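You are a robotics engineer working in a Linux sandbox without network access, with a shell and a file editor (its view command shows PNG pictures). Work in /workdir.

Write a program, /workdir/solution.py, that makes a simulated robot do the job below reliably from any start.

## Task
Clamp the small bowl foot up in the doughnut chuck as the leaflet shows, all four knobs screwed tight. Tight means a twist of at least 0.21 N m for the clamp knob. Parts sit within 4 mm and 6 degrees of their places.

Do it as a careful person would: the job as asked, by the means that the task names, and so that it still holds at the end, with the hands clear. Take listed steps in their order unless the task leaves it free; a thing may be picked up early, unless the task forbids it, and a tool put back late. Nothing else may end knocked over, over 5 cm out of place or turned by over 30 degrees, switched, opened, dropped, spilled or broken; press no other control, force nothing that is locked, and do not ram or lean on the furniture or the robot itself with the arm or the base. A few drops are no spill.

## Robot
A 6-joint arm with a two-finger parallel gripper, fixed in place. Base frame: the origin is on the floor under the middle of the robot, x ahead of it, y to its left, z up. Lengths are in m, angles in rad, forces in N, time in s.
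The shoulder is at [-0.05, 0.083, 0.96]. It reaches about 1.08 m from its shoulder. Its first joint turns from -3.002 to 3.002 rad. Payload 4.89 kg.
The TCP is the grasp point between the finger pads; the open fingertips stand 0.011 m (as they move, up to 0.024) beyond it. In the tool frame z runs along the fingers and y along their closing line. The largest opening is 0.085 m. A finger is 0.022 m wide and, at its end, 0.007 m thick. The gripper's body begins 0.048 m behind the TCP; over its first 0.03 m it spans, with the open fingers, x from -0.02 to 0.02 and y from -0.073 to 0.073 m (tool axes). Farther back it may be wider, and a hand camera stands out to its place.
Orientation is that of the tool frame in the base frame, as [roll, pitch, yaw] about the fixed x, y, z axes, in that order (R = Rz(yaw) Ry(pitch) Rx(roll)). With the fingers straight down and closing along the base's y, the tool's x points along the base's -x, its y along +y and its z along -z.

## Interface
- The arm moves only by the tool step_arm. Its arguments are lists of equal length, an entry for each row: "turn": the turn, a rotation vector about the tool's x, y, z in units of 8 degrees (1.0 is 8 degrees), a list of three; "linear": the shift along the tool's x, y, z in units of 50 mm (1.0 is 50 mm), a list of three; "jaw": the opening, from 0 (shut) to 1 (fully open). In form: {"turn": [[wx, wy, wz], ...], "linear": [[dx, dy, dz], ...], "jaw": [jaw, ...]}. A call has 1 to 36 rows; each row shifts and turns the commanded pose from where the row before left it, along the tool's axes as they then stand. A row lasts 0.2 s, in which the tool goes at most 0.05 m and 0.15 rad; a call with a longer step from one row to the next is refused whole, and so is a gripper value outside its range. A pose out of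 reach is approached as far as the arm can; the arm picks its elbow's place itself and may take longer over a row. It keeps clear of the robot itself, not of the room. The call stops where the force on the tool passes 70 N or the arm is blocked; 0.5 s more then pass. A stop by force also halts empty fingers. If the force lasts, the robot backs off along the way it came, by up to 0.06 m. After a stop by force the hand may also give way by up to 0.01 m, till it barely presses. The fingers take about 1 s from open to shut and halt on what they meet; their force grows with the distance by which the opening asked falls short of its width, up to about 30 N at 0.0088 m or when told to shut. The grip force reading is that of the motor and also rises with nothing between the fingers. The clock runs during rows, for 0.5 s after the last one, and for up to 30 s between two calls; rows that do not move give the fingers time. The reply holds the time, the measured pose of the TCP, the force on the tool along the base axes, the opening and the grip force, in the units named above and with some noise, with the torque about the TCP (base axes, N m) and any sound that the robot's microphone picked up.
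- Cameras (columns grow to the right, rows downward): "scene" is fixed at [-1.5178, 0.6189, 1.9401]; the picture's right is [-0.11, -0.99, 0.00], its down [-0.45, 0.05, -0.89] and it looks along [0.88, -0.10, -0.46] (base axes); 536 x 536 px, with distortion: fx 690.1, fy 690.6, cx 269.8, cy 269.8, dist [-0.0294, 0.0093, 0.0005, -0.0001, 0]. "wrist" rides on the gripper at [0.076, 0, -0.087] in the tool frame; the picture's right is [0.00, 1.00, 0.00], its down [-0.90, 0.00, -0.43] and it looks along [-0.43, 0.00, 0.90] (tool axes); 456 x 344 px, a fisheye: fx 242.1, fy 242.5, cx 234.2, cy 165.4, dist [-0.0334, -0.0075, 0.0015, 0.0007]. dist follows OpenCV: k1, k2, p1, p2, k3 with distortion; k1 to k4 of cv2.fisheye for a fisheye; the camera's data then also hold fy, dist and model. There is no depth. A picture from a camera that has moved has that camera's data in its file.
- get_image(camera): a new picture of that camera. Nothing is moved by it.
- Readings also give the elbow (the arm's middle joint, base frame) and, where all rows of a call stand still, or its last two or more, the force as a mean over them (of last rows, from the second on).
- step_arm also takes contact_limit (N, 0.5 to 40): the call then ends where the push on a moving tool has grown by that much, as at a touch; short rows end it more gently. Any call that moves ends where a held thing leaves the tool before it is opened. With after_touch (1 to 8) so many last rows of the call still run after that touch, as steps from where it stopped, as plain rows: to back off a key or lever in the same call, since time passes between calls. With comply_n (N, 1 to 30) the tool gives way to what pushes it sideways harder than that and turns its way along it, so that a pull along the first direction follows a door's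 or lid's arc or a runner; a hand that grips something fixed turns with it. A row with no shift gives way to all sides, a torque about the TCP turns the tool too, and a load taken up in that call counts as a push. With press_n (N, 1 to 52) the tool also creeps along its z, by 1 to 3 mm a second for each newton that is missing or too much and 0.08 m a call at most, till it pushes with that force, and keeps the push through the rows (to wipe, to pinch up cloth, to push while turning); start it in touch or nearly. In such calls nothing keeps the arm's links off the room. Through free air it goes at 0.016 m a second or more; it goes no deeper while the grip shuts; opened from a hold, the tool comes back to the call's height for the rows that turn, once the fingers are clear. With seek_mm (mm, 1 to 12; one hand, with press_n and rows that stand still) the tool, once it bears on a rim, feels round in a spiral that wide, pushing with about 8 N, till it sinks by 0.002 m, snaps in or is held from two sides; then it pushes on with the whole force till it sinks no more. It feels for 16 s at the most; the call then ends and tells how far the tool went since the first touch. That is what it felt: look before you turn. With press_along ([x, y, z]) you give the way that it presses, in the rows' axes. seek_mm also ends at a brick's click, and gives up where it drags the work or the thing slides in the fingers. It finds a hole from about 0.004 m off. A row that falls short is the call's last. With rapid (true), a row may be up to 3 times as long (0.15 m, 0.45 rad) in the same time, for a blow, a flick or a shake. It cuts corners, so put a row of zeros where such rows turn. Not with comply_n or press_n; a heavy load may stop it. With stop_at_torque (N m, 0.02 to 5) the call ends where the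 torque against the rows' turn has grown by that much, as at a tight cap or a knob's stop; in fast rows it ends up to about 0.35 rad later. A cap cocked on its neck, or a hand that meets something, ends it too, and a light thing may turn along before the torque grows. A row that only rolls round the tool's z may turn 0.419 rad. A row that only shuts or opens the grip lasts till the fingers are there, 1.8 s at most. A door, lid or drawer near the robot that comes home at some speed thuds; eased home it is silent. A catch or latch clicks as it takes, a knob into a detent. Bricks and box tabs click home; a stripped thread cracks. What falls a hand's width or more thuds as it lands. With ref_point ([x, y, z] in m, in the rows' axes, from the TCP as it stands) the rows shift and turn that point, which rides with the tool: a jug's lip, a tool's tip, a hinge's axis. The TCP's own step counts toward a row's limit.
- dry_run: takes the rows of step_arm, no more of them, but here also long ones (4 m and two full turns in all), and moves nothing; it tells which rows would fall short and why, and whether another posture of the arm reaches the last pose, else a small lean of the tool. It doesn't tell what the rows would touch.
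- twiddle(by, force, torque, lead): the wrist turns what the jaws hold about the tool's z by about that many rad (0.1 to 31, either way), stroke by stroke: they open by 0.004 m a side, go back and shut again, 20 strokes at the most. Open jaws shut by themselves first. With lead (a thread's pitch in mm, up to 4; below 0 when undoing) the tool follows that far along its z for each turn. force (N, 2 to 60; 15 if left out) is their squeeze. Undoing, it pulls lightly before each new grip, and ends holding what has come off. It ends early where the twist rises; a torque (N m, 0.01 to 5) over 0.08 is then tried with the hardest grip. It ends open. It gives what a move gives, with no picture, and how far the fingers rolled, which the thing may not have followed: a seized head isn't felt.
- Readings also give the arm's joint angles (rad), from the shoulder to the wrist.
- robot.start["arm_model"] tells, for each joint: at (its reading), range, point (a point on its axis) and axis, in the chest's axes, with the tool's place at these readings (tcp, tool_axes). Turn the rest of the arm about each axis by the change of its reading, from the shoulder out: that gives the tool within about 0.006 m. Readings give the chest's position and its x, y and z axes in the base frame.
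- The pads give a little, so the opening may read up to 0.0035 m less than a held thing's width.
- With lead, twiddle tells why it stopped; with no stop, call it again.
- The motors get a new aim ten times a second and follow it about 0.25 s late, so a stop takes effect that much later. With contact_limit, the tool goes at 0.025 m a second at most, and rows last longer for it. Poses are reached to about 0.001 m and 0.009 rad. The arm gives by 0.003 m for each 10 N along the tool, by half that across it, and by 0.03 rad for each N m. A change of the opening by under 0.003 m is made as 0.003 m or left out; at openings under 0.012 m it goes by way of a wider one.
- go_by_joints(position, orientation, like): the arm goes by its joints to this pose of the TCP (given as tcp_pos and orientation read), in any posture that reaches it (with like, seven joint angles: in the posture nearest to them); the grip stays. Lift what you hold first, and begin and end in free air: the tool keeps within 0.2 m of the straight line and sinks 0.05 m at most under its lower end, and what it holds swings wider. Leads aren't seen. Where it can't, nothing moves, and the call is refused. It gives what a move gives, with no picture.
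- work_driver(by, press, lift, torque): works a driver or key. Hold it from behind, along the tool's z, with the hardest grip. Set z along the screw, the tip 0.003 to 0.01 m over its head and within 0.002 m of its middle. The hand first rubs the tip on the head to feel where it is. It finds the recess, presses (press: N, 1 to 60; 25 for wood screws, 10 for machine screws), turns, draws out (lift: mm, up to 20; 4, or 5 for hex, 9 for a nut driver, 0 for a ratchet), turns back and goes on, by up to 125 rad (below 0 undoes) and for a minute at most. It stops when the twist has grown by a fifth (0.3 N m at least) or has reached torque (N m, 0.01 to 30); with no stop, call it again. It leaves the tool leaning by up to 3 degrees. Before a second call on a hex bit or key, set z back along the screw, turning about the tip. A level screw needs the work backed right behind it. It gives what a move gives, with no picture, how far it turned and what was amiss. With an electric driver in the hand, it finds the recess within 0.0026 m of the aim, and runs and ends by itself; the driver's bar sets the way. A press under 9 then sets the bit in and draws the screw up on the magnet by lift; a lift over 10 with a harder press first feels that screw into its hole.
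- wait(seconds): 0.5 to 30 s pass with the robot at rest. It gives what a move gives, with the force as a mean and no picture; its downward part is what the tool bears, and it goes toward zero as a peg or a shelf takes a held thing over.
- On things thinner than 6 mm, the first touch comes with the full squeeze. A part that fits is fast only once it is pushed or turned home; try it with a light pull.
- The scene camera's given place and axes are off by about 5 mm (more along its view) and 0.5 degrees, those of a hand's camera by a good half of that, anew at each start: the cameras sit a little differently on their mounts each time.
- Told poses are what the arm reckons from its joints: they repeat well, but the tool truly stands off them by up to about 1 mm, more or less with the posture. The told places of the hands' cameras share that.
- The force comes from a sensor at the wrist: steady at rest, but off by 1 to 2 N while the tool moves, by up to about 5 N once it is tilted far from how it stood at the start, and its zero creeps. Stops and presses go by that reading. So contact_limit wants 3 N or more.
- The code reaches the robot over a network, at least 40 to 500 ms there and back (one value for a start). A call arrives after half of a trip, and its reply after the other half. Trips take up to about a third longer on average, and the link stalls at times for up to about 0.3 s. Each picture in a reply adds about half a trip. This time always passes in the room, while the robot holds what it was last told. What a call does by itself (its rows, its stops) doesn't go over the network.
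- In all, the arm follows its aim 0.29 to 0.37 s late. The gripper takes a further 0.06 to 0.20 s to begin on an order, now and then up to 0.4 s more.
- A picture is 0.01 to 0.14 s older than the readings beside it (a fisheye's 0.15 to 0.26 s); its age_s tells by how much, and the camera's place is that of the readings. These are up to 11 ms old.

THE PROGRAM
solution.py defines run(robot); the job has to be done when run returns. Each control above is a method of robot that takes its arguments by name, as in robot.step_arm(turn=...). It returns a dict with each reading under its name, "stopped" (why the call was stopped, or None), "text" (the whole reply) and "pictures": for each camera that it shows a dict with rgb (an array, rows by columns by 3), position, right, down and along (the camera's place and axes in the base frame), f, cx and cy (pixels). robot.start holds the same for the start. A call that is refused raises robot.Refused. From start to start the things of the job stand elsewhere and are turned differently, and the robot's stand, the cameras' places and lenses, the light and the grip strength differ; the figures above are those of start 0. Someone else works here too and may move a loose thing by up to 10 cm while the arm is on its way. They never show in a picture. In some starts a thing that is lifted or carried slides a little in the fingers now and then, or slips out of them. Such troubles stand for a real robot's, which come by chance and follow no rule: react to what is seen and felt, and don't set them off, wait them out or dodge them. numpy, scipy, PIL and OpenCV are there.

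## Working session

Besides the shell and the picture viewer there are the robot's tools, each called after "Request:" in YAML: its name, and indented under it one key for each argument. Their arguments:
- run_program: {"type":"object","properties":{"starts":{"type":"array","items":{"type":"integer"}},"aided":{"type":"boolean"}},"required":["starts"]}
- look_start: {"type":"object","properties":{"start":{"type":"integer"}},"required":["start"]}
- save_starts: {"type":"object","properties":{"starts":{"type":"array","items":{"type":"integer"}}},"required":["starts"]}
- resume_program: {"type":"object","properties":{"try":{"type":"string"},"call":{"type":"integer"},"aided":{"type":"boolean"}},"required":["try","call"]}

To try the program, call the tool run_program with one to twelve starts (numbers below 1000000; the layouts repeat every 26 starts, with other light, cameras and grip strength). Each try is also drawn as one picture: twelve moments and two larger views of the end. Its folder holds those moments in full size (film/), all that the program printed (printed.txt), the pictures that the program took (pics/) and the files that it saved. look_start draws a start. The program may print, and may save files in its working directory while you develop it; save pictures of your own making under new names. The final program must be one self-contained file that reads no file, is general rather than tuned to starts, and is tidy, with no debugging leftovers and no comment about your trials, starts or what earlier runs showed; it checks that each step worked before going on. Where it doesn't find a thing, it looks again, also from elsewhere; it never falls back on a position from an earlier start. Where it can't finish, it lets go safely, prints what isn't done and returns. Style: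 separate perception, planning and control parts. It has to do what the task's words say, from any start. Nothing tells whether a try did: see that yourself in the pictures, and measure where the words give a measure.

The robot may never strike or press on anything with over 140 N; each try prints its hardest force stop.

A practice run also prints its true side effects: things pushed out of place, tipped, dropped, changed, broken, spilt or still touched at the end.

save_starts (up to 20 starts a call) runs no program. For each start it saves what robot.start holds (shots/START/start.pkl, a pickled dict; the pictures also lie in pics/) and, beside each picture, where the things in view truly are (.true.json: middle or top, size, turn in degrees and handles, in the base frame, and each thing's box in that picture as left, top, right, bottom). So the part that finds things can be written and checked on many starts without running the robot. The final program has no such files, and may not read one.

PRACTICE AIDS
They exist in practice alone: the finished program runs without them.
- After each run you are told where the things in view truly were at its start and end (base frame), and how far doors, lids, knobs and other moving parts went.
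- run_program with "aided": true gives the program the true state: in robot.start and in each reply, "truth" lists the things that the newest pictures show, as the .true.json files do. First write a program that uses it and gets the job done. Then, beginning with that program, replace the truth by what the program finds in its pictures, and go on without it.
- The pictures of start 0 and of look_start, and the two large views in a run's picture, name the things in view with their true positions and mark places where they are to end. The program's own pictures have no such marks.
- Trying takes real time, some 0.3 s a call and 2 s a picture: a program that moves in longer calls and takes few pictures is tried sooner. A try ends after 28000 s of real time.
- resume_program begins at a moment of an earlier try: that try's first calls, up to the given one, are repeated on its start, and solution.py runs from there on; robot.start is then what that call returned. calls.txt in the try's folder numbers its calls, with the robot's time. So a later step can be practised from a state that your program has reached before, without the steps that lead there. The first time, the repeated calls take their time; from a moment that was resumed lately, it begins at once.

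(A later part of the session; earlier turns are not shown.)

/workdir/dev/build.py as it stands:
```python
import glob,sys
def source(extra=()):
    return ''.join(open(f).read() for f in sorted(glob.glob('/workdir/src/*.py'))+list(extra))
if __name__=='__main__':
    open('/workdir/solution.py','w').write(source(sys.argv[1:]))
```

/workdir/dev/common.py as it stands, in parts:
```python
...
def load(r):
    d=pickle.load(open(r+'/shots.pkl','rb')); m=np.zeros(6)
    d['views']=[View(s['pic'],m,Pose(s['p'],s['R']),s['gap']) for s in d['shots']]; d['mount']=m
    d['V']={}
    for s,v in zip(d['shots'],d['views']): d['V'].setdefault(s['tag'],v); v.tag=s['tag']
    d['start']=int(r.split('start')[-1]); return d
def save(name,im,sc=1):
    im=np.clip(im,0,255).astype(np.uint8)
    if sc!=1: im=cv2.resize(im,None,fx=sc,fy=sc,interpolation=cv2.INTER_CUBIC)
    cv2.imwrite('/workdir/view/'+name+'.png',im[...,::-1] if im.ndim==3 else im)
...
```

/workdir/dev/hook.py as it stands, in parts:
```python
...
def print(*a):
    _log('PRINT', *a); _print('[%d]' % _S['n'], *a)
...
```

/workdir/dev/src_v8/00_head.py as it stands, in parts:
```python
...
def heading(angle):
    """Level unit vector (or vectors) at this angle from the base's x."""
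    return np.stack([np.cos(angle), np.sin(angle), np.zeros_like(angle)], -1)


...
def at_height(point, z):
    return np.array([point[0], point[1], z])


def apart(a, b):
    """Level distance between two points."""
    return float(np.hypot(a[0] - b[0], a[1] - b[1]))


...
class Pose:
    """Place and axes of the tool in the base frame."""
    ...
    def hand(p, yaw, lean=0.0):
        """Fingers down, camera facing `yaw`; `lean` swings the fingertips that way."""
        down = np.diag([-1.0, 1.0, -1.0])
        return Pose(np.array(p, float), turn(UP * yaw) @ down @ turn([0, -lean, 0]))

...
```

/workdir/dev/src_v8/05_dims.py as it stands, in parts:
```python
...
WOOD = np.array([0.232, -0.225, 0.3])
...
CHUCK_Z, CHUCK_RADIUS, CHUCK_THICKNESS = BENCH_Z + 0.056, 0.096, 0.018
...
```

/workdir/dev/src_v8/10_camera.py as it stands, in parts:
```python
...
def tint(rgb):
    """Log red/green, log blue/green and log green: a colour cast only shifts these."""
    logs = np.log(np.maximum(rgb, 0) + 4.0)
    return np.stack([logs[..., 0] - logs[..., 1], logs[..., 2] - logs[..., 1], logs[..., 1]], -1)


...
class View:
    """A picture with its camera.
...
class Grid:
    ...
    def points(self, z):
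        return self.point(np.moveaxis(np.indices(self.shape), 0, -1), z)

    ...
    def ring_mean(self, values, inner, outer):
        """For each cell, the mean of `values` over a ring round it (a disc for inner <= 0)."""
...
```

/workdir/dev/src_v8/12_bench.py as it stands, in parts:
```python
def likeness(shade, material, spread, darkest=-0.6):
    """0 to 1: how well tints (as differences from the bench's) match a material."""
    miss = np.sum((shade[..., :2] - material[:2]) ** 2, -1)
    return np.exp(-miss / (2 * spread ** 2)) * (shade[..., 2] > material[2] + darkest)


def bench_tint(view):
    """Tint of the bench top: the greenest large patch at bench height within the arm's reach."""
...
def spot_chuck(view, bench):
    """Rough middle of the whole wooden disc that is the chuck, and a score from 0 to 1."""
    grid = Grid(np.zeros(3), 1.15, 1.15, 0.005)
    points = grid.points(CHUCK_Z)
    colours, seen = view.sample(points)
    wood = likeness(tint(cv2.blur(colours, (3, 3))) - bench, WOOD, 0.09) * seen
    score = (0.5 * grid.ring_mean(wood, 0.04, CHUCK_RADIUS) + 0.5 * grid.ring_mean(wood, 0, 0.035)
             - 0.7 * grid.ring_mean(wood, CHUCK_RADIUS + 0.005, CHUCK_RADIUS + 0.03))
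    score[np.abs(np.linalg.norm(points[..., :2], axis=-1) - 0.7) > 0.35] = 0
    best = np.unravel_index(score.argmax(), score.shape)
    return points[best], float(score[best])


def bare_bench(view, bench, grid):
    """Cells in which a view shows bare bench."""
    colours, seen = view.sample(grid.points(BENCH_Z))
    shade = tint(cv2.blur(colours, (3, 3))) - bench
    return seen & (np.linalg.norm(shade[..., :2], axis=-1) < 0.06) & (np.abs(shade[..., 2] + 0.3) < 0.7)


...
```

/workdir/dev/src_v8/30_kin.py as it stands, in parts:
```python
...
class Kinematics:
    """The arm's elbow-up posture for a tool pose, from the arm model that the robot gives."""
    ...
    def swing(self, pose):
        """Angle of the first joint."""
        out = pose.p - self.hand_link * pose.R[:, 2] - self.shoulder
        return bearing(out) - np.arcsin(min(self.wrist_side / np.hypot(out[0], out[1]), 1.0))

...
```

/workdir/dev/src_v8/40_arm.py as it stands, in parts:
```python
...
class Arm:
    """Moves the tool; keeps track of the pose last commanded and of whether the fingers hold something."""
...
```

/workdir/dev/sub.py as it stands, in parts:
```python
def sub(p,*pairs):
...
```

View /workdir/runs/051_start13011/film.png

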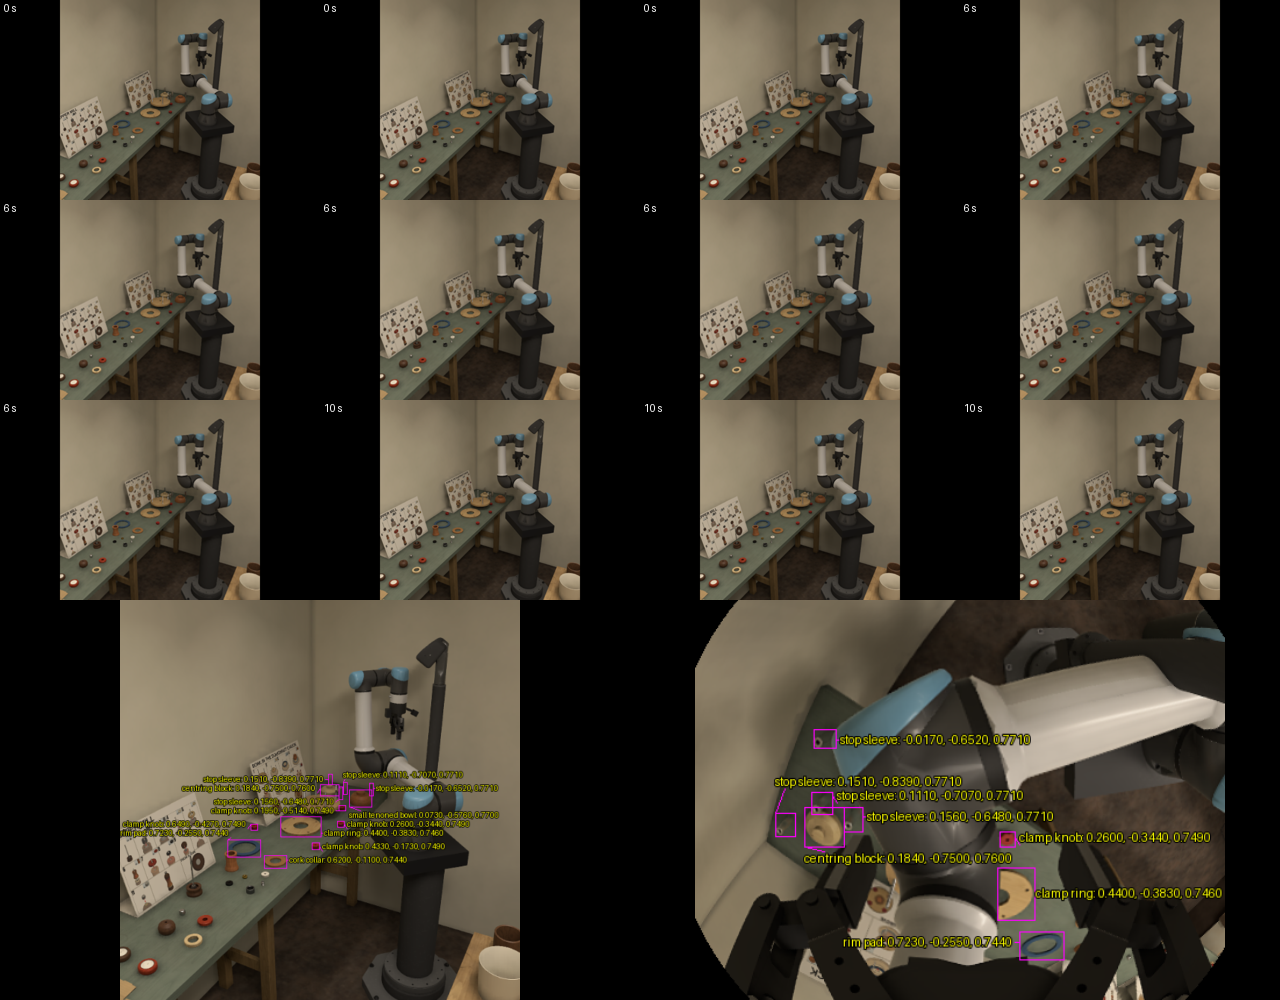

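```bash
cd /workdir && export OMP_NUM_THREADS=1 && cat > dev/g2.py <<'EOF'
import pickle,glob,numpy as np
np.set_printoptions(precision=2,suppress=True,linewidth=200)
R={}
for f in glob.glob('shots/*/start.pkl'):
    R[int(f.split('/')[1])]=pickle.load(open(f,'rb'))['arm_model']
for f in glob.glob('runs/*/shots.pkl'):
    n=int(f.split('/')[1].split('start')[1])
    if n in R: continue
    try: R[n]=pickle.load(open(f,'rb'))['model']['arm_model']
    except Exception as e: pass
for lay in range(26):
    ns=sorted(n for n in R if n%26==lay); groups={}
    for n in ns: groups.setdefault(tuple(np.round(R[n]['at'],1)),[]).append(n)
    print(lay,len(ns),' | '.join('%s x%d'%(np.array(k)[[0,1,3,4,5,6]],len(v))+(str(v) if len(groups)>1 and len(v)<2 else '') for k,v in groups.items())[:330])
print(R[13011])
print(R[0])
EOF
python3 dev/g2.py
```

```text
0 7 [ 0.9 -0.1  1.8  1.7  1.6  0.9] x2 | [ 0.8 -0.2  1.8  1.6  1.6  0.8] x1[52] | [-0.3 -0.   1.6  1.6  1.6 -0.3] x1[156] | [0.2 0.1 1.7 1.7 1.6 0.2] x1[182] | [1.  0.2 1.4 1.6 1.6 1. ] x1[7800] | [-0.2 -0.   1.8  1.8  1.6 -0.2] x1[10400]
1 8 [-0.1  0.   1.8  1.8  1.6 -0.1] x1[1] | [1.3 0.  1.8 1.8 1.6 1.3] x1[53] | [0.6 0.2 1.6 1.8 1.6 0.6] x2 | [0.7 0.1 1.5 1.6 1.6 0.7] x1[157] | [0.3 0.1 1.7 1.8 1.6 0.3] x1[183] | [0.5 0.2 1.5 1.7 1.6 0.5] x1[7801] | [0.9 0.  1.8 1.8 1.6 0.9] x1[10401]
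2 8 [ 1.  -0.   1.8  1.8  1.6  1. ] x1[2] | [0.7 0.1 1.6 1.7 1.6 0.7] x1[54] | [1.4 0.  1.6 1.7 1.6 1.4] x1[106] | [1.2 0.2 1.6 1.7 1.6 1.2] x1[132] | [1.2 0.1 1.5 1.7 1.6 1.2] x1[158] | [ 1.1 -0.1  1.9  1.7  1.6  1.1] x1[184] | [ 0.2 -0.1  1.9  1.7  1.6  0.2] x1[7802] | [-0.2 -0.   1.8  1.7  1.6 -0.2] x1[10402]
3 7 [0.9 0.  1.6 1.7 1.6 0.9] x1[3] | [-0.2 -0.   1.8  1.8  1.6 -0.2] x1[55] | [0.8 0.2 1.6 1.7 1.6 0.8] x1[133] | [0.1 0.  1.8 1.8 1.6 0.1] x1[159] | [ 1.  -0.1  1.9  1.8  1.6  1. ] x1[185] | [ 0.3 -0.3  1.8  1.5  1.6  0.3] x1[7803] | [ 1.3 -0.1  1.8  1.7  1.6  1.3] x1[10403]
4 7 [0.1 0.1 1.6 1.7 1.6 0.1] x1[4] | [ 1.1 -0.   1.8  1.8  1.6  1.1] x1[56] | [ 0.1 -0.   1.6  1.6  1.6  0.1] x1[134] | [1.  0.2 1.4 1.6 1.6 1. ] x1[160] | [1.3 0.2 1.4 1.7 1.6 1.3] x1[186] | [ 0.5 -0.   1.8  1.8  1.6  0.5] x1[7804] | [ 0.4 -0.2  1.8  1.6  1.6  0.4] x1[10404]
5 8 [1.  0.1 1.7 1.8 1.6 1. ] x1[5] | [ 1.3 -0.   1.6  1.6  1.6  1.3] x1[57] | [ 1.1 -0.1  1.7  1.6  1.6  1.1] x1[109] | [ 0.  -0.2  1.9  1.6  1.6  0. ] x1[161] | [ 0.2 -0.3  1.9  1.6  1.6  0.2] x1[187] | [ 1.3 -0.1  1.9  1.8  1.6  1.3] x1[7805] | [ 0.9 -0.1  2.   1.8  1.6  0.9] x1[10405] | [ 0.7 -0.1  1.8  1.7  1.6  0.7] x1[13005]
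6 7 [0.7 0.  1.7 1.7 1.6 0.7] x1[6] | [-0.   0.   1.8  1.8  1.6 -0. ] x1[58] | [0.8 0.2 1.5 1.6 1.6 0.8] x1[136] | [0.6 0.  1.5 1.6 1.6 0.6] x1[162] | [ 0.6 -0.1  1.8  1.7  1.6  0.6] x1[2606] | [-0.3 -0.   1.7  1.7  1.6 -0.3] x1[7806] | [ 0.9 -0.2  1.8  1.6  1.6  0.9] x1[10406]
7 7 [ 0.6 -0.1  1.9  1.7  1.6  0.6] x1[7] | [0.6 0.  1.7 1.8 1.6 0.6] x1[59] | [-0.3 -0.   1.6  1.6  1.6 -0.3] x1[137] | [1.1 0.3 1.4 1.7 1.6 1.1] x1[163] | [1.3 0.  1.8 1.8 1.6 1.3] x1[7807] | [0.9 0.1 1.4 1.6 1.6 0.9] x1[10407] | [-0.1 -0.   1.8  1.7  1.6 -0.1] x1[13007]
8 6 [0.5 0.2 1.4 1.6 1.6 0.5] x1[8] | [-0.  -0.   1.6  1.6  1.6 -0. ] x1[60] | [0.1 0.  1.8 1.8 1.6 0.1] x1[164] | [ 0.2 -0.2  1.9  1.7  1.6  0.2] x1[2608] | [ 0.4 -0.   1.8  1.8  1.6  0.4] x1[7808] | [1.3 0.2 1.6 1.8 1.6 1.3] x1[10408]
9 6 [-0.7  0.   1.6  1.6  1.6 -0.7] x1[9] | [-0.9  0.1  1.5  1.6  1.6 -0.9] x1[61] | [-1.3  0.1  1.5  1.6  1.6 -1.3] x1[113] | [-0.4 -0.2  1.7  1.6  1.6 -0.4] x1[165] | [-2.  -0.1  1.9  1.8  1.6 -2. ] x1[7809] | [-0.6 -0.1  1.8  1.7  1.6 -0.6] x1[10409]
10 8 [-0.2 -0.1  1.8  1.7  1.6 -0.2] x1[10] | [-0.4  0.2  1.4  1.6  1.6 -0.4] x1[62] | [-0.8 -0.3  2.   1.7  1.6 -0.8] x1[88] | [-0.6  0.1  1.6  1.7  1.6 -0.6] x1[140] | [-0.9  0.1  1.7  1.8  1.6 -0.9] x1[166] | [-1.4 -0.2  2.   1.8  1.6 -1.4] x1[7810] | [-0.6 -0.2  1.9  1.7  1.6 -0.6] x1[10410] | [-0.9 -0.3  1.9  1.6  1.6 -0.9] x1[1
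11 9 [-1.2 -0.1  1.8  1.8  1.6 -1.2] x1[11] | [-0.5 -0.   1.7  1.7  1.6 -0.5] x1[63] | [-1.7 -0.   1.6  1.6  1.6 -1.7] x1[115] | [-1.5  0.1  1.6  1.7  1.6 -1.5] x1[141] | [-1.   0.2  1.4  1.6  1.6 -1. ] x1[167] | [-1.5 -0.   1.7  1.7  1.6 -1.5] x1[2611] | [-1.1 -0.2  1.9  1.7  1.6 -1.1] x1[7811] | [-1.8  0.1  1.5  1.6  1.6 -1.8] x1[1
12 6 [1.  0.1 1.6 1.8 1.6 1. ] x1[12] | [-0.3 -0.   1.8  1.8  1.6 -0.3] x1[64] | [0.9 0.2 1.5 1.8 1.6 0.9] x1[116] | [0.7 0.  1.6 1.6 1.6 0.7] x1[168] | [1.1 0.2 1.4 1.6 1.6 1.1] x1[7812] | [ 0.4 -0.   1.7  1.7  1.6  0.4] x1[10412]
13 6 [0.  0.  1.8 1.8 1.6 0. ] x1[13] | [ 0.7 -0.1  1.8  1.7  1.6  0.7] x1[65] | [0.8 0.  1.7 1.8 1.6 0.8] x1[117] | [ 0.9 -0.1  1.9  1.8  1.6  0.9] x1[169] | [-0.  -0.1  1.8  1.7  1.6 -0. ] x1[7813] | [ 0.3 -0.1  1.9  1.8  1.6  0.3] x1[10413]
14 7 [ 0.7 -0.1  1.9  1.8  1.6  0.7] x1[14] | [0.5 0.1 1.5 1.7 1.6 0.5] x1[66] | [0.4 0.1 1.7 1.8 1.6 0.4] x1[118] | [ 1.4 -0.1  1.7  1.6  1.6  1.4] x1[144] | [ 1.  -0.   1.8  1.7  1.6  1. ] x1[170] | [1.4 0.2 1.6 1.8 1.6 1.4] x1[7814] | [0.4 0.2 1.6 1.7 1.6 0.4] x1[10414]
15 7 [-0.1  0.   1.8  1.8  1.6 -0.1] x1[15] | [ 0.5 -0.2  1.9  1.8  1.6  0.5] x1[67] | [0.3 0.1 1.5 1.7 1.6 0.3] x1[93] | [1.4 0.1 1.4 1.6 1.6 1.4] x1[171] | [1.1 0.1 1.7 1.8 1.6 1.1] x1[7815] | [1.4 0.2 1.6 1.8 1.6 1.4] x1[10415] | [1.4 0.1 1.6 1.8 1.6 1.4] x1[13015]
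16 8 [ 1.2 -0.   1.8  1.7  1.6  1.2] x1[16] | [1.2 0.1 1.5 1.6 1.6 1.2] x2 | [0.6 0.  1.6 1.6 1.6 0.6] x1[120] | [ 0.6 -0.1  1.8  1.6  1.6  0.6] x1[172] | [1.3 0.2 1.6 1.8 1.6 1.3] x1[5216] | [1.3 0.1 1.5 1.6 1.6 1.3] x1[7816] | [1.3 0.3 1.4 1.7 1.6 1.3] x1[10416]
17 7 [-0.2 -0.   1.7  1.7  1.6 -0.2] x1[17] | [1.4 0.2 1.5 1.8 1.6 1.4] x1[69] | [ 0.4 -0.2  1.9  1.7  1.6  0.4] x1[95] | [ 1.1 -0.2  2.   1.8  1.6  1.1] x1[173] | [-0.1  0.   1.6  1.6  1.6 -0.1] x1[7817] | [ 1.2 -0.1  1.8  1.7  1.6  1.2] x1[10417] | [ 1.2 -0.1  1.7  1.6  1.6  1.2] x1[13017]
18 8 [0.  0.1 1.6 1.7 1.6 0. ] x1[18] | [0.  0.2 1.5 1.6 1.6 0. ] x1[70] | [-0.3 -0.   1.7  1.6  1.6 -0.3] x1[96] | [ 0.4 -0.2  1.9  1.6  1.6  0.4] x1[122] | [1.  0.2 1.6 1.8 1.6 1. ] x1[174] | [ 1.  -0.   1.8  1.8  1.6  1. ] x1[7818] | [-0.4 -0.   1.8  1.8  1.6 -0.4] x1[10418] | [ 0.5 -0.   1.7  1.7  1.6  0.5] x1[13018]
19 7 [0.9 0.  1.7 1.8 1.6 0.9] x1[19] | [ 0.  -0.2  1.8  1.6  1.6  0. ] x1[71] | [ 1.1 -0.1  1.9  1.8  1.6  1.1] x1[123] | [ 0.9 -0.2  1.9  1.7  1.6  0.9] x1[149] | [1.2 0.1 1.5 1.6 1.6 1.2] x1[175] | [ 0.9 -0.1  1.9  1.8  1.6  0.9] x1[7819] | [-0.2  0.1  1.5  1.7  1.6 -0.2] x1[10419]
20 6 [-0.9 -0.   1.7  1.6  1.6 -0.9] x1[20] | [-0.6 -0.1  1.9  1.8  1.6 -0.7] x1[124] | [-1.1 -0.1  1.7  1.6  1.6 -1.1] x1[176] | [-0.7 -0.2  1.9  1.7  1.6 -0.7] x1[5220] | [-1.4  0.1  1.6  1.6  1.6 -1.4] x1[7820] | [-1.7  0.3  1.5  1.8  1.6 -1.7] x1[13020]
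21 5 [ 1.  -0.1  1.8  1.7  1.6  1. ] x1[21] | [1.1 0.  1.7 1.7 1.6 1.1] x1[125] | [0.1 0.  1.8 1.8 1.6 0.1] x1[151] | [-0.4 -0.   1.7  1.6  1.6 -0.4] x1[177] | [-0.4  0.1  1.6  1.7  1.6 -0.4] x1[7821]
22 4 [0.9 0.  1.7 1.8 1.6 0.9] x1[22] | [0.8 0.2 1.4 1.6 1.6 0.8] x1[152] | [1.1 0.1 1.4 1.6 1.6 1.1] x1[178] | [-0.4 -0.   1.7  1.7  1.6 -0.4] x1[7822]
23 3 [-0.1  0.   1.8  1.8  1.6 -0.1] x1[23] | [0.9 0.1 1.6 1.7 1.6 0.9] x1[179] | [ 0.4 -0.3  2.   1.8  1.6  0.4] x1[7823]
24 5 [-0.3 -0.   1.7  1.7  1.6 -0.3] x1[24] | [0.4 0.  1.6 1.6 1.6 0.4] x1[128] | [ 0.8 -0.2  1.9  1.7  1.6  0.8] x1[180] | [1.4 0.2 1.5 1.7 1.6 1.4] x1[7824] | [-0.2  0.1  1.7  1.8  1.6 -0.2] x1[13024]
25 5 [-0.2 -0.2  1.7  1.6  1.6 -0.2] x1[25] | [-0.3 -0.   1.8  1.8  1.6 -0.3] x2 | [-0.1  0.   1.8  1.8  1.6 -0.1] x1[181] | [1.3 0.2 1.5 1.7 1.6 1.3] x1[7825]
{'at': [1.65161, -1.46817, 0.0, 1.33151, -0.13648, 1.5708, 1.6523], 'range': [[-2.96706, 2.96706], [-1.65806, 1.95477], [0.0, 0.0], [0.03491, 2.86234], [-1.15192, 4.76475], [-2.96706, 2.96706], [-3.05433, 3.05433]], 'point': [[0.06, 0.0, 0.0], [-0.0775, -0.0111, 0.0], [-0.0775, -0.0111, 0.0], [0.0872, -0.4219, 0.0436], [0.0915, -0.4752, 0.4319], [-0.0351, -0.4854, 0.4319], [-0.0432, -0.3857, 0.3319]], 'axis': [[0.0, 0.0, 1.0], [-0.9967, -0.0808, 0.0], [0.0, 0.0, 0.0], [-0.9967, -0.0808, 0.0], [0.9967, 0.0808, 0.0], [0.0808, -0.9967, -0.0001], [0.0, 0.0001, -1.0]], 'slides': [False, False, False, False, False, False, False], 'tcp': [-0.0432, -0.3857, 0.1899], 'tool_axes': [[-1.0, 0.0007, 0.0], [0.0007, 1.0, 0.0001], [0.0, 0.0001, -1.0]]}
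{'at': [0.92398, -0.06109, 0.0, 1.75388, 1.69262, 1.5708, 0.92415], 'range': [[-2.96706, 2.96706], [-1.65806, 1.95477], [0.0, 0.0], [0.03491, 2.86234], [-1.15192, 4.76475], [-2.96706, 2.96706], [-3.05433, 3.05433]], 'point': [[0.06, 0.0, 0.0], [-0.0501, 0.0832, 0.0], [-0.0501, 0.0832, 0.0], [0.0388, -0.0165, 0.4242], [0.2733, 0.294, 0.3765], [0.1719, 0.3706, 0.3765], [0.2322, 0.4503, 0.2765]], 'axis': [[0.0, 0.0, 1.0], [-0.798, 0.6026, 0.0], [0.0, 0.0, 0.0], [-0.798, 0.6026, 0.0], [0.798, -0.6026, 0.0], [-0.6026, -0.798, 0.0003], [-0.0001, -0.0003, -1.0]], 'slides': [False, False, False, False, False, False, False], 'tcp': [0.2321, 0.4503, 0.1344], 'tool_axes': [[-1.0, 0.0001, 0.0001], [0.0001, 1.0, -0.0003], [-0.0001, -0.0003, -1.0]]}
```

Request:
save_starts:
  starts: [26009,26011,26020,26010,26035,26037,26046,26036,26061,26063,26072,26062,26087,26089,26098,26088,26113,26115,26124,26114]

```text
shots/26009: start.pkl, pics/000_scene.true.json, pics/000_wrist.true.json
shots/26011: start.pkl, pics/000_scene.true.json, pics/000_wrist.true.json
shots/26020: start.pkl, pics/000_scene.true.json, pics/000_wrist.true.json
shots/26010: start.pkl, pics/000_scene.true.json, pics/000_wrist.true.json
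shots/26035: start.pkl, pics/000_scene.true.json, pics/000_wrist.true.json
shots/26037: start.pkl, pics/000_scene.true.json, pics/000_wrist.true.json
shots/26046: start.pkl, pics/000_scene.true.json, pics/000_wrist.true.json
shots/26036: start.pkl, pics/000_scene.true.json, pics/000_wrist.true.json
shots/26061: start.pkl, pics/000_scene.true.json, pics/000_wrist.true.json
shots/26063: start.pkl, pics/000_scene.true.json, pics/000_wrist.true.json
shots/26072: start.pkl, pics/000_scene.true.json, pics/000_wrist.true.json
shots/26062: start.pkl, pics/000_scene.true.json, pics/000_wrist.true.json
shots/26087: start.pkl, pics/000_scene.true.json, pics/000_wrist.true.json
shots/26089: start.pkl, pics/000_scene.true.json, pics/000_wrist.true.json
shots/26098: start.pkl, pics/000_scene.true.json, pics/000_wrist.true.json
shots/26088: start.pkl, pics/000_scene.true.json, pics/000_wrist.true.json
shots/26113: start.pkl, pics/000_scene.true.json, pics/000_wrist.true.json
shots/26115: start.pkl, pics/000_scene.true.json, pics/000_wrist.true.json
shots/26124: start.pkl, pics/000_scene.true.json, pics/000_wrist.true.json
shots/26114: start.pkl, pics/000_scene.true.json, pics/000_wrist.true.json
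```

Request:
save_starts:
  starts: [26139,26141,26150,26165,26167,26176,26191,26193,26202,26217,26219,26228,26243,26245,26254,26269,26271,26280,26295,26297]

```text
shots/26139: start.pkl, pics/000_scene.true.json, pics/000_wrist.true.json
shots/26141: start.pkl, pics/000_scene.true.json, pics/000_wrist.true.json
shots/26150: start.pkl, pics/000_scene.true.json, pics/000_wrist.true.json
shots/26165: start.pkl, pics/000_scene.true.json, pics/000_wrist.true.json
shots/26167: start.pkl, pics/000_scene.true.json, pics/000_wrist.true.json
shots/26176: start.pkl, pics/000_scene.true.json, pics/000_wrist.true.json
shots/26191: start.pkl, pics/000_scene.true.json, pics/000_wrist.true.json
shots/26193: start.pkl, pics/000_scene.true.json, pics/000_wrist.true.json
shots/26202: start.pkl, pics/000_scene.true.json, pics/000_wrist.true.json
shots/26217: start.pkl, pics/000_scene.true.json, pics/000_wrist.true.json
shots/26219: start.pkl, pics/000_scene.true.json, pics/000_wrist.true.json
shots/26228: start.pkl, pics/000_scene.true.json, pics/000_wrist.true.json
shots/26243: start.pkl, pics/000_scene.true.json, pics/000_wrist.true.json
shots/26245: start.pkl, pics/000_scene.true.json, pics/000_wrist.true.json
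shots/26254: start.pkl, pics/000_scene.true.json, pics/000_wrist.true.json
shots/26269: start.pkl, pics/000_scene.true.json, pics/000_wrist.true.json
shots/26271: start.pkl, pics/000_scene.true.json, pics/000_wrist.true.json
shots/26280: start.pkl, pics/000_scene.true.json, pics/000_wrist.true.json
shots/26295: start.pkl, pics/000_scene.true.json, pics/000_wrist.true.json
shots/26297: start.pkl, pics/000_scene.true.json, pics/000_wrist.true.json
```

Request:
save_starts:
  starts: [26306,26321,26323,26332,26347,26349,26358,26373,26375,26384,26399,26401,26410,26425,26427,26436,26451,26453,26462,13005]

```text
shots/26306: start.pkl, pics/000_scene.true.json, pics/000_wrist.true.json
shots/26321: start.pkl, pics/000_scene.true.json, pics/000_wrist.true.json
shots/26323: start.pkl, pics/000_scene.true.json, pics/000_wrist.true.json
shots/26332: start.pkl, pics/000_scene.true.json, pics/000_wrist.true.json
shots/26347: start.pkl, pics/000_scene.true.json, pics/000_wrist.true.json
shots/26349: start.pkl, pics/000_scene.true.json, pics/000_wrist.true.json
shots/26358: start.pkl, pics/000_scene.true.json, pics/000_wrist.true.json
shots/26373: start.pkl, pics/000_scene.true.json, pics/000_wrist.true.json
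shots/26375: start.pkl, pics/000_scene.true.json, pics/000_wrist.true.json
shots/26384: start.pkl, pics/000_scene.true.json, pics/000_wrist.true.json
shots/26399: start.pkl, pics/000_scene.true.json, pics/000_wrist.true.json
shots/26401: start.pkl, pics/000_scene.true.json, pics/000_wrist.true.json
shots/26410: start.pkl, pics/000_scene.true.json, pics/000_wrist.true.json
shots/26425: start.pkl, pics/000_scene.true.json, pics/000_wrist.true.json
shots/26427: start.pkl, pics/000_scene.true.json, pics/000_wrist.true.json
shots/26436: start.pkl, pics/000_scene.true.json, pics/000_wrist.true.json
shots/26451: start.pkl, pics/000_scene.true.json, pics/000_wrist.true.json
shots/26453: start.pkl, pics/000_scene.true.json, pics/000_wrist.true.json
shots/26462: start.pkl, pics/000_scene.true.json, pics/000_wrist.true.json
shots/13005: start.pkl, pics/000_scene.true.json, pics/000_wrist.true.json
```

```bash
cd /workdir && export OMP_NUM_THREADS=1 && cat > dev/g3.py <<'EOF'
import pickle,glob,numpy as np
np.set_printoptions(precision=2,suppress=True,linewidth=200)
R={}
for f in glob.glob('shots/*/start.pkl'):
    R[int(f.split('/')[1])]=pickle.load(open(f,'rb'))['arm_model']
for f in glob.glob('runs/*/shots.pkl'):
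    n=int(f.split('/')[1].split('start')[1])
    if n in R: continue
    try: R[n]=pickle.load(open(f,'rb'))['model']['arm_model']
    except Exception as e: pass
L=sorted((np.arctan2(m['tcp'][1],m['tcp'][0]),n) for n,m in R.items())
for b,n in L[:32]+L[-4:]: print('%.2f'%b,n,n%26,np.array(R[n]['tcp']),np.array(R[n]['at'])[[0,1,3,4,5,6]])
print(len(R),[n for n,m in R.items() if not(-0.5<m['at'][1]<0.5 and 1.2<m['at'][3]<2.2 and 1.2<m['at'][4]<2.0 and m['at'][5]>1)])
EOF
python3 dev/g3.py
```

```text
-1.77 26167 11 [-0.08 -0.38  0.19] [ 1.56 -1.47  1.31 -0.15  1.57  1.56]
-1.70 26193 11 [-0.05 -0.39  0.19] [ 1.64 -1.47  1.33 -0.14  1.57  1.64]
-1.68 13011 11 [-0.04 -0.39  0.19] [ 1.65 -1.47  1.33 -0.14  1.57  1.65]
-1.66 26462 20 [-0.05 -0.56  0.19] [-2.01  0.14  1.41  1.55  1.57 -2.01]
-1.62 26297 11 [-0.03 -0.56  0.16] [-1.96  0.14  1.49  1.63  1.57 -1.96]
-1.59 7809 9 [-0.01 -0.47  0.09] [-2.   -0.05  1.85  1.8   1.57 -2.  ]
-1.55 26063 11 [ 0.01 -0.57  0.1 ] [-1.89  0.18  1.59  1.77  1.57 -1.89]
-1.54 26098 20 [ 0.02 -0.56  0.18] [-1.89  0.14  1.44  1.58  1.57 -1.89]
-1.52 26349 11 [ 0.03 -0.56  0.13] [-1.87  0.13  1.57  1.7   1.57 -1.87]
-1.51 26410 20 [ 0.03 -0.51  0.16] [-1.89 -0.01  1.64  1.63  1.57 -1.89]
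-1.50 26254 20 [ 0.04 -0.54  0.12] [-1.86  0.09  1.63  1.72  1.57 -1.86]
-1.48 26245 11 [ 0.04 -0.48  0.16] [-1.89 -0.07  1.71  1.64  1.57 -1.89]
-1.43 26217 9 [ 0.06 -0.47  0.12] [-1.85 -0.08  1.8   1.72  1.57 -1.85]
-1.42 26020 20 [ 0.07 -0.46  0.17] [-1.85 -0.12  1.72  1.6   1.57 -1.85]
-1.41 26280 20 [ 0.09 -0.56  0.09] [-1.76  0.14  1.65  1.79  1.57 -1.76]
-1.41 26113 9 [ 0.07 -0.45  0.18] [-1.85 -0.15  1.73  1.57  1.57 -1.85]
-1.40 10411 11 [ 0.09 -0.56  0.16] [-1.75  0.12  1.49  1.61  1.57 -1.75]
-1.40 13020 20 [ 0.1  -0.61  0.09] [-1.72  0.27  1.5   1.76  1.57 -1.72]
-1.36 26202 20 [ 0.11 -0.51  0.16] [-1.74  0.01  1.63  1.64  1.57 -1.74]
-1.35 115 11 [ 0.11 -0.5   0.19] [-1.74 -0.03  1.58  1.56  1.57 -1.74]
-1.28 26427 11 [ 0.17 -0.56  0.17] [-1.62  0.14  1.44  1.59  1.57 -1.62]
-1.26 26425 9 [ 0.19 -0.6   0.12] [-1.58  0.27  1.42  1.69  1.57 -1.57]
-1.26 26150 20 [ 0.13 -0.41  0.16] [-1.72 -0.23  1.84  1.61  1.57 -1.72]
-1.23 26191 9 [ 0.2  -0.57  0.12] [-1.56  0.2   1.52  1.72  1.57 -1.56]
-1.23 26141 11 [ 0.21 -0.6   0.1 ] [-1.54  0.28  1.48  1.75  1.57 -1.54]
-1.20 26035 9 [ 0.19 -0.48  0.13] [-1.59 -0.04  1.74  1.7   1.57 -1.59]
-1.19 26321 9 [ 0.16 -0.4   0.13] [-1.65 -0.23  1.9   1.67  1.57 -1.65]
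-1.19 26165 9 [ 0.23 -0.56  0.15] [-1.51  0.19  1.44  1.63  1.57 -1.51]
-1.17 141 11 [ 0.21 -0.51  0.13] [-1.53  0.06  1.65  1.71  1.57 -1.53]
-1.17 26062 10 [ 0.19 -0.44  0.13] [-1.59 -0.13  1.82  1.69  1.57 -1.59]
-1.16 2611 11 [ 0.21 -0.47  0.13] [-1.54 -0.02  1.73  1.71  1.57 -1.54]
-1.14 26295 9 [ 0.2  -0.45  0.1 ] [-1.55 -0.08  1.85  1.77  1.57 -1.55]
1.53 69 17 [0.03 0.6  0.1 ] [1.4  0.24 1.53 1.76 1.57 1.4 ]
1.54 10415 15 [0.02 0.57 0.09] [1.41 0.18 1.62 1.8  1.57 1.41]
1.56 171 15 [0.01 0.56 0.19] [1.42 0.13 1.42 1.55 1.57 1.42]
1.58 106 2 [-0.    0.52  0.14] [1.43 0.04 1.63 1.67 1.57 1.43]
231 [26167, 26193, 13011]
```

```bash
cd /workdir && cat > dev/peek.py <<'EOF'

def run(robot):
    K = Kinematics(robot.start); arm = Arm(robot, K); print(robot.start['joint angles'])
    for b, r, z in ((-1.0, 0.47, 1.1), (-1.2, 0.55, 1.15), (-0.6, 0.5, 1.2), (0, 0.5, 1.2), (0.6, 0.5, 1.3), (1.2, 0.5, 1.3)):
        pose = Pose.hand(at_height(r * heading(b), z), b); s = K.swing(pose)
        try:
            rep = robot.go_by_joints(position=pose.p.tolist(), orientation=Rotation.from_matrix(pose.R).as_euler('xyz').tolist(), like=[float(s), 0, 0, 1.7, 1.7, 1.57, 0.0])
            print(b, rep['text']); break
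        except robot.Refused as e: print(b, 'refused', e)
EOF
python3 dev/build.py dev/peek.py
```

```text
(no output)
```

Request:
run_program:
  starts: [13011]
  aided: true

```text
start 13011: the program ran to its end; ended at 2 s after 6 calls; force stops 0; side effects: none; picture: runs/055_start13011/film.png
truly, at the start (base frame, m): centring block middle [0.184, -0.75, 0.76], turned -137.0 degrees; rim pad middle [0.723, -0.255, 0.744], turned 9.0 degrees; small tenoned bowl middle [0.073, -0.576, 0.77], turned 4.0 degrees; cork collar middle [0.62, -0.11, 0.744], turned 155.0 degrees; clamp ring middle [0.44, -0.383, 0.746], turned -125.0 degrees; stop sleeve middle [0.156, -0.648, 0.771], turned 124.0 degrees; stop sleeve middle [0.151, -0.839, 0.771], turned 70.0 degrees; stop sleeve middle [0.111, -0.707, 0.771], turned -73.0 degrees; stop sleeve middle [-0.017, -0.652, 0.771], turned -46.0 degrees; clamp knob middle [0.195, -0.514, 0.749], turned 42.0 degrees; clamp knob middle [0.26, -0.344, 0.749], turned -100.0 degrees; clamp knob middle [0.649, -0.427, 0.749], turned -125.0 degrees; clamp knob middle [0.433, -0.173, 0.749], turned -103.0 degrees
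truly, at the end (base frame, m): centring block middle [0.184, -0.75, 0.76], turned -137.0 degrees; rim pad middle [0.723, -0.255, 0.744], turned 9.0 degrees; small tenoned bowl middle [0.073, -0.576, 0.77], turned 4.0 degrees; cork collar middle [0.62, -0.11, 0.744], turned 155.0 degrees; clamp ring middle [0.44, -0.383, 0.746], turned -125.0 degrees; stop sleeve middle [0.156, -0.648, 0.771], turned 124.0 degrees; stop sleeve middle [0.151, -0.839, 0.771], turned 70.0 degrees; stop sleeve middle [0.111, -0.707, 0.771], turned -73.0 degrees; stop sleeve middle [-0.017, -0.652, 0.771], turned -46.0 degrees; clamp knob middle [0.195, -0.514, 0.749], turned 42.0 degrees; clamp knob middle [0.26, -0.344, 0.749], turned -100.0 degrees; clamp knob middle [0.649, -0.427, 0.749], turned -125.0 degrees; clamp knob middle [0.433, -0.173, 0.749], turned -103.0 degrees
[1.651, -1.468, 0.0, 1.332, -0.136, 1.571, 1.653]
-1.0 refused it found no way there; nothing moved
-1.2 refused it found no way there; nothing moved
-0.6 refused it found no way there; nothing moved
0 refused it found no way there; nothing moved
0.6 refused it found no way there; nothing moved
1.2 refused it found no way there; nothing moved
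```

```bash
cd /workdir && export OMP_NUM_THREADS=1 OPENBLAS_NUM_THREADS=1 && cat > dev/g4.py <<'EOF'
exec(open('/workdir/dev/common.py').read())
CH={}
for f in sorted(glob.glob('/workdir/runs/0[345]*/shots.pkl'),reverse=True):
    n=int(f.split('/')[-2].split('start')[1])%26
    if n in CH: continue
    d=pickle.load(open(f,'rb'))
    if d.get('scene'): CH[n]=d['scene']['chuck'][0]
print(len(CH))
for f in sorted(glob.glob('/workdir/shots/*/start.pkl'),key=lambda f:int(f.split('/')[-2])):
    n=int(f.split('/')[-2]); s=pickle.load(open(f,'rb')); P=s['pictures']
    pose=Pose(np.array(s['tcp_pos']),Rotation.from_euler('xyz',s['orientation']).as_matrix())
    out=[]
    for v in (View(P['scene']),View(P['wrist'],np.zeros(6),pose,s['finger_gap'])):
        g=bench_tint(v)
        if g is None: out.append((0,9,np.zeros(3))); continue
        m,sc=spot_chuck(v,g); out.append((sc,apart(m,CH[n%26]),m))
    b=max(out,key=lambda o:o[0])
    if any(o[0]>0.25 and o[1]>0.05 for o in out) or b[0]<0.4: print(n,n%26,'BAD' if b[0]>0.3 and b[1]>0.05 else 'none' if b[0]<=0.3 else '',[(round(o[0],2),round(o[1],2),o[2][:2].round(2).tolist()) for o in out])
EOF
python3 dev/g4.py; python3 -c "
from PIL import Image
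a=Image.open('shots/13005/pics/000_scene.png'); b=Image.open('shots/13005/pics/000_wrist.png')
c=Image.new('RGB',(536+456,536)); c.paste(a,(0,0)); c.paste(b,(536,0)); c.save('view/p.png')"
```

```text
26
0 0 BAD [(0.75, 0.08, [0.61, 0.41]), (0.54, 0.18, [0.55, 0.52])]
2 2 BAD [(0.74, 0.13, [0.44, 0.48]), (0.57, 0.08, [0.47, 0.42])]
5 5  [(0.72, 0.03, [0.66, 0.35]), (0.58, 0.29, [0.5, 0.55])]
12 12  [(0.68, 0.04, [0.62, 0.38]), (0.59, 0.24, [0.49, 0.55])]
16 16 BAD [(0.62, 0.29, [0.36, 0.62]), (0.58, 0.25, [0.37, 0.57])]
18 18  [(0.73, 0.07, [0.58, 0.38]), (0.75, 0.01, [0.65, 0.38])]
19 19  [(0.77, 0.0, [0.66, 0.45]), (0.59, 0.15, [0.53, 0.54])]
21 21 BAD [(0.75, 0.08, [0.61, 0.41]), (0.58, 0.18, [0.55, 0.52])]
22 22  [(0.66, 0.3, [0.36, 0.57]), (0.79, 0.02, [0.58, 0.39])]
13005 5 BAD [(0.7, 1.3, [-0.58, 0.12]), (0.64, 0.03, [0.66, 0.35])]
26009 9  [(0.75, 0.08, [0.54, -0.51]), (0.75, 0.01, [0.51, -0.58])]
26020 20  [(0.67, 0.01, [0.38, -0.64]), (0.52, 0.14, [0.45, -0.55])]
26035 9  [(0.75, 0.06, [0.5, -0.53]), (0.75, 0.03, [0.52, -0.56])]
26036 10  [(0.69, 0.01, [0.64, -0.51]), (0.58, 0.22, [0.76, -0.32])]
26062 10  [(0.7, 0.05, [0.65, -0.47]), (0.4, 0.09, [0.57, -0.49])]
26063 11  [(0.73, 0.14, [0.33, -0.38]), (0.75, 0.01, [0.3, -0.52])]
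26072 20  [(0.71, 0.06, [0.37, -0.6]), (0.77, 0.01, [0.37, -0.64])]
26087 9 BAD [(0.71, 0.06, [0.56, -0.54]), (0.6, 0.23, [0.66, -0.4])]
26088 10  [(0.7, 0.02, [0.64, -0.52]), (0.62, 0.25, [0.78, -0.3])]
26139 9  [(0.74, 0.02, [0.52, -0.61]), (0.59, 0.08, [0.56, -0.52])]
26150 20  [(0.76, 0.01, [0.37, -0.66]), (0.55, 0.17, [0.48, -0.52])]
26167 11  [(0.78, 0.01, [0.31, -0.52]), (0.45, 0.17, [0.34, -0.34])]
26176 20 BAD [(0.67, 1.4, [0.01, 0.7]), (0.63, 0.04, [0.4, -0.62])]
26193 11  [(0.78, 0.03, [0.33, -0.5]), (0.65, 0.49, [-0.18, -0.54])]
26202 20 BAD [(0.68, 0.05, [0.4, -0.61]), (0.62, 0.03, [0.37, -0.63])]
26217 9  [(0.75, 0.01, [0.52, -0.6]), (0.4, 0.08, [0.44, -0.56])]
26254 20 BAD [(0.82, 0.09, [0.39, -0.57]), (0.71, 0.02, [0.37, -0.64])]
26269 9 BAD [(0.72, 0.05, [0.49, -0.54]), (0.55, 0.13, [0.6, -0.48])]
26295 9 BAD [(0.76, 0.07, [0.55, -0.52]), (0.7, 0.04, [0.5, -0.55])]
26306 20  [(0.71, 0.09, [0.39, -0.57]), (0.85, 0.0, [0.37, -0.66])]
26321 9  [(0.73, 0.03, [0.54, -0.57]), (0.62, 0.06, [0.49, -0.52])]
26323 11  [(0.71, 0.04, [0.32, -0.56]), (0.59, 0.23, [0.49, -0.37])]
26347 9  [(0.62, 0.02, [0.51, -0.6]), (0.58, 0.23, [0.66, -0.42])]
26358 20  [(0.75, 0.06, [0.41, -0.61]), (0.83, 0.01, [0.37, -0.65])]
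26410 20 BAD [(0.72, 0.06, [0.41, -0.61]), (0.68, 0.02, [0.37, -0.64])]
26462 20 BAD [(0.73, 0.06, [0.41, -0.6]), (0.71, 0.02, [0.35, -0.66])]
```

View /workdir/view/p.png

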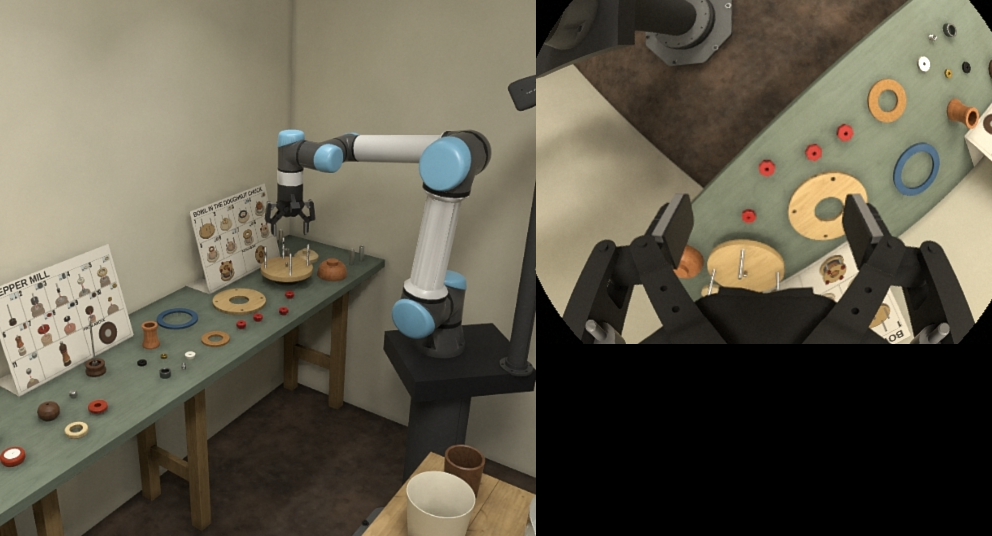

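```bash
cd /workdir && export OMP_NUM_THREADS=1 OPENBLAS_NUM_THREADS=1 && python3 - <<'EOF'
exec(open('dev/sub.py').read())
sub('src/12_bench.py', '''    """Rough middle of the whole wooden disc that is the chuck, and a score from 0 to 1."""''',
 '''    """Rough middle of the chuck, a whole wooden disc with bench round it, and a score from 0 to 1."""''',
'''    wood = likeness(tint(cv2.blur(colours, (3, 3))) - bench, WOOD, 0.09) * seen
''', '''    shade = tint(cv2.blur(colours, (3, 3))) - bench
    wood, green = likeness(shade, WOOD, 0.09) * seen, likeness(shade, np.zeros(3), 0.06) * seen
''',
'''    score[np.abs(np.linalg.norm(points[..., :2], axis=-1) - 0.7) > 0.35] = 0
''', '''    score *= np.minimum(grid.ring_mean(green, CHUCK_RADIUS, 0.25) / 0.08, 1)
    score[np.abs(np.linalg.norm(points[..., :2], axis=-1) - 0.7) > 0.35] = 0
''')
EOF
sed -n '/^class Grid/,/^def /p' src/10_camera.py; sed -i 's/o\[1\]>0.05 for/o[1]>0.15 for/; s/b\[1\]>0.05/b[1]>0.1/' dev/g4.py; time python3 dev/g4.py
```

```text
class Grid:
    """Level square cells round a point; the first index runs along `yaw`."""

    def __init__(self, middle, half_length, half_width, cell, yaw=0.0):
        self.middle, self.cell = at_height(middle, 0.0), cell
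        self.axes = heading(np.array([yaw, yaw + np.pi / 2]))
        self.half = np.round(np.array([half_length, half_width]) / cell).astype(int)
        self.shape = tuple(2 * self.half + 1)

    def point(self, index, z):
        return self.middle + (np.asarray(index) - self.half) * self.cell @ self.axes + z * UP

    def points(self, z):
        return self.point(np.moveaxis(np.indices(self.shape), 0, -1), z)

    def index(self, points):
        return (np.asarray(points) - self.middle) @ self.axes.T / self.cell + self.half

    def ring_mean(self, values, inner, outer):
        """For each cell, the mean of `values` over a ring round it (a disc for inner <= 0)."""
        size = int(outer / self.cell) + 1
        radius = np.hypot(*np.mgrid[-size:size + 1, -size:size + 1])
        kernel = np.clip(outer / self.cell - radius + 0.5, 0, 1)
        if inner > 0:
            kernel *= np.clip(radius - inner / self.cell + 0.5, 0, 1)
        return cv2.filter2D(values.astype(np.float32), -1, (kernel / kernel.sum()).astype(np.float32),
                            borderType=cv2.BORDER_CONSTANT)
26
0 0  [(0.75, 0.08, [0.61, 0.41]), (0.54, 0.18, [0.55, 0.52])]
5 5  [(0.72, 0.03, [0.66, 0.35]), (0.58, 0.29, [0.5, 0.55])]
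12 12  [(0.68, 0.04, [0.62, 0.38]), (0.59, 0.24, [0.49, 0.55])]
16 16 BAD [(0.62, 0.29, [0.36, 0.62]), (0.58, 0.25, [0.37, 0.57])]
19 19  [(0.77, 0.0, [0.66, 0.45]), (0.59, 0.15, [0.53, 0.54])]
21 21  [(0.75, 0.08, [0.61, 0.41]), (0.58, 0.18, [0.55, 0.52])]
22 22  [(0.66, 0.3, [0.36, 0.57]), (0.79, 0.02, [0.58, 0.39])]
26036 10  [(0.69, 0.01, [0.64, -0.51]), (0.58, 0.22, [0.76, -0.32])]
26087 9  [(0.71, 0.06, [0.56, -0.54]), (0.6, 0.23, [0.66, -0.4])]
26088 10  [(0.7, 0.02, [0.64, -0.52]), (0.62, 0.25, [0.78, -0.3])]
26150 20  [(0.76, 0.01, [0.37, -0.66]), (0.55, 0.17, [0.48, -0.52])]
26167 11  [(0.78, 0.01, [0.31, -0.52]), (0.45, 0.17, [0.34, -0.34])]
26176 20 BAD [(0.66, 0.26, [0.55, -0.46]), (0.63, 0.04, [0.4, -0.62])]
26193 11  [(0.78, 0.03, [0.33, -0.5]), (0.31, 0.5, [-0.19, -0.55])]
26323 11  [(0.71, 0.04, [0.32, -0.56]), (0.59, 0.23, [0.49, -0.37])]
26347 9  [(0.62, 0.02, [0.51, -0.6]), (0.58, 0.23, [0.66, -0.42])]
real	0m23.045s
user	0m22.672s
sys	0m0.841s
```

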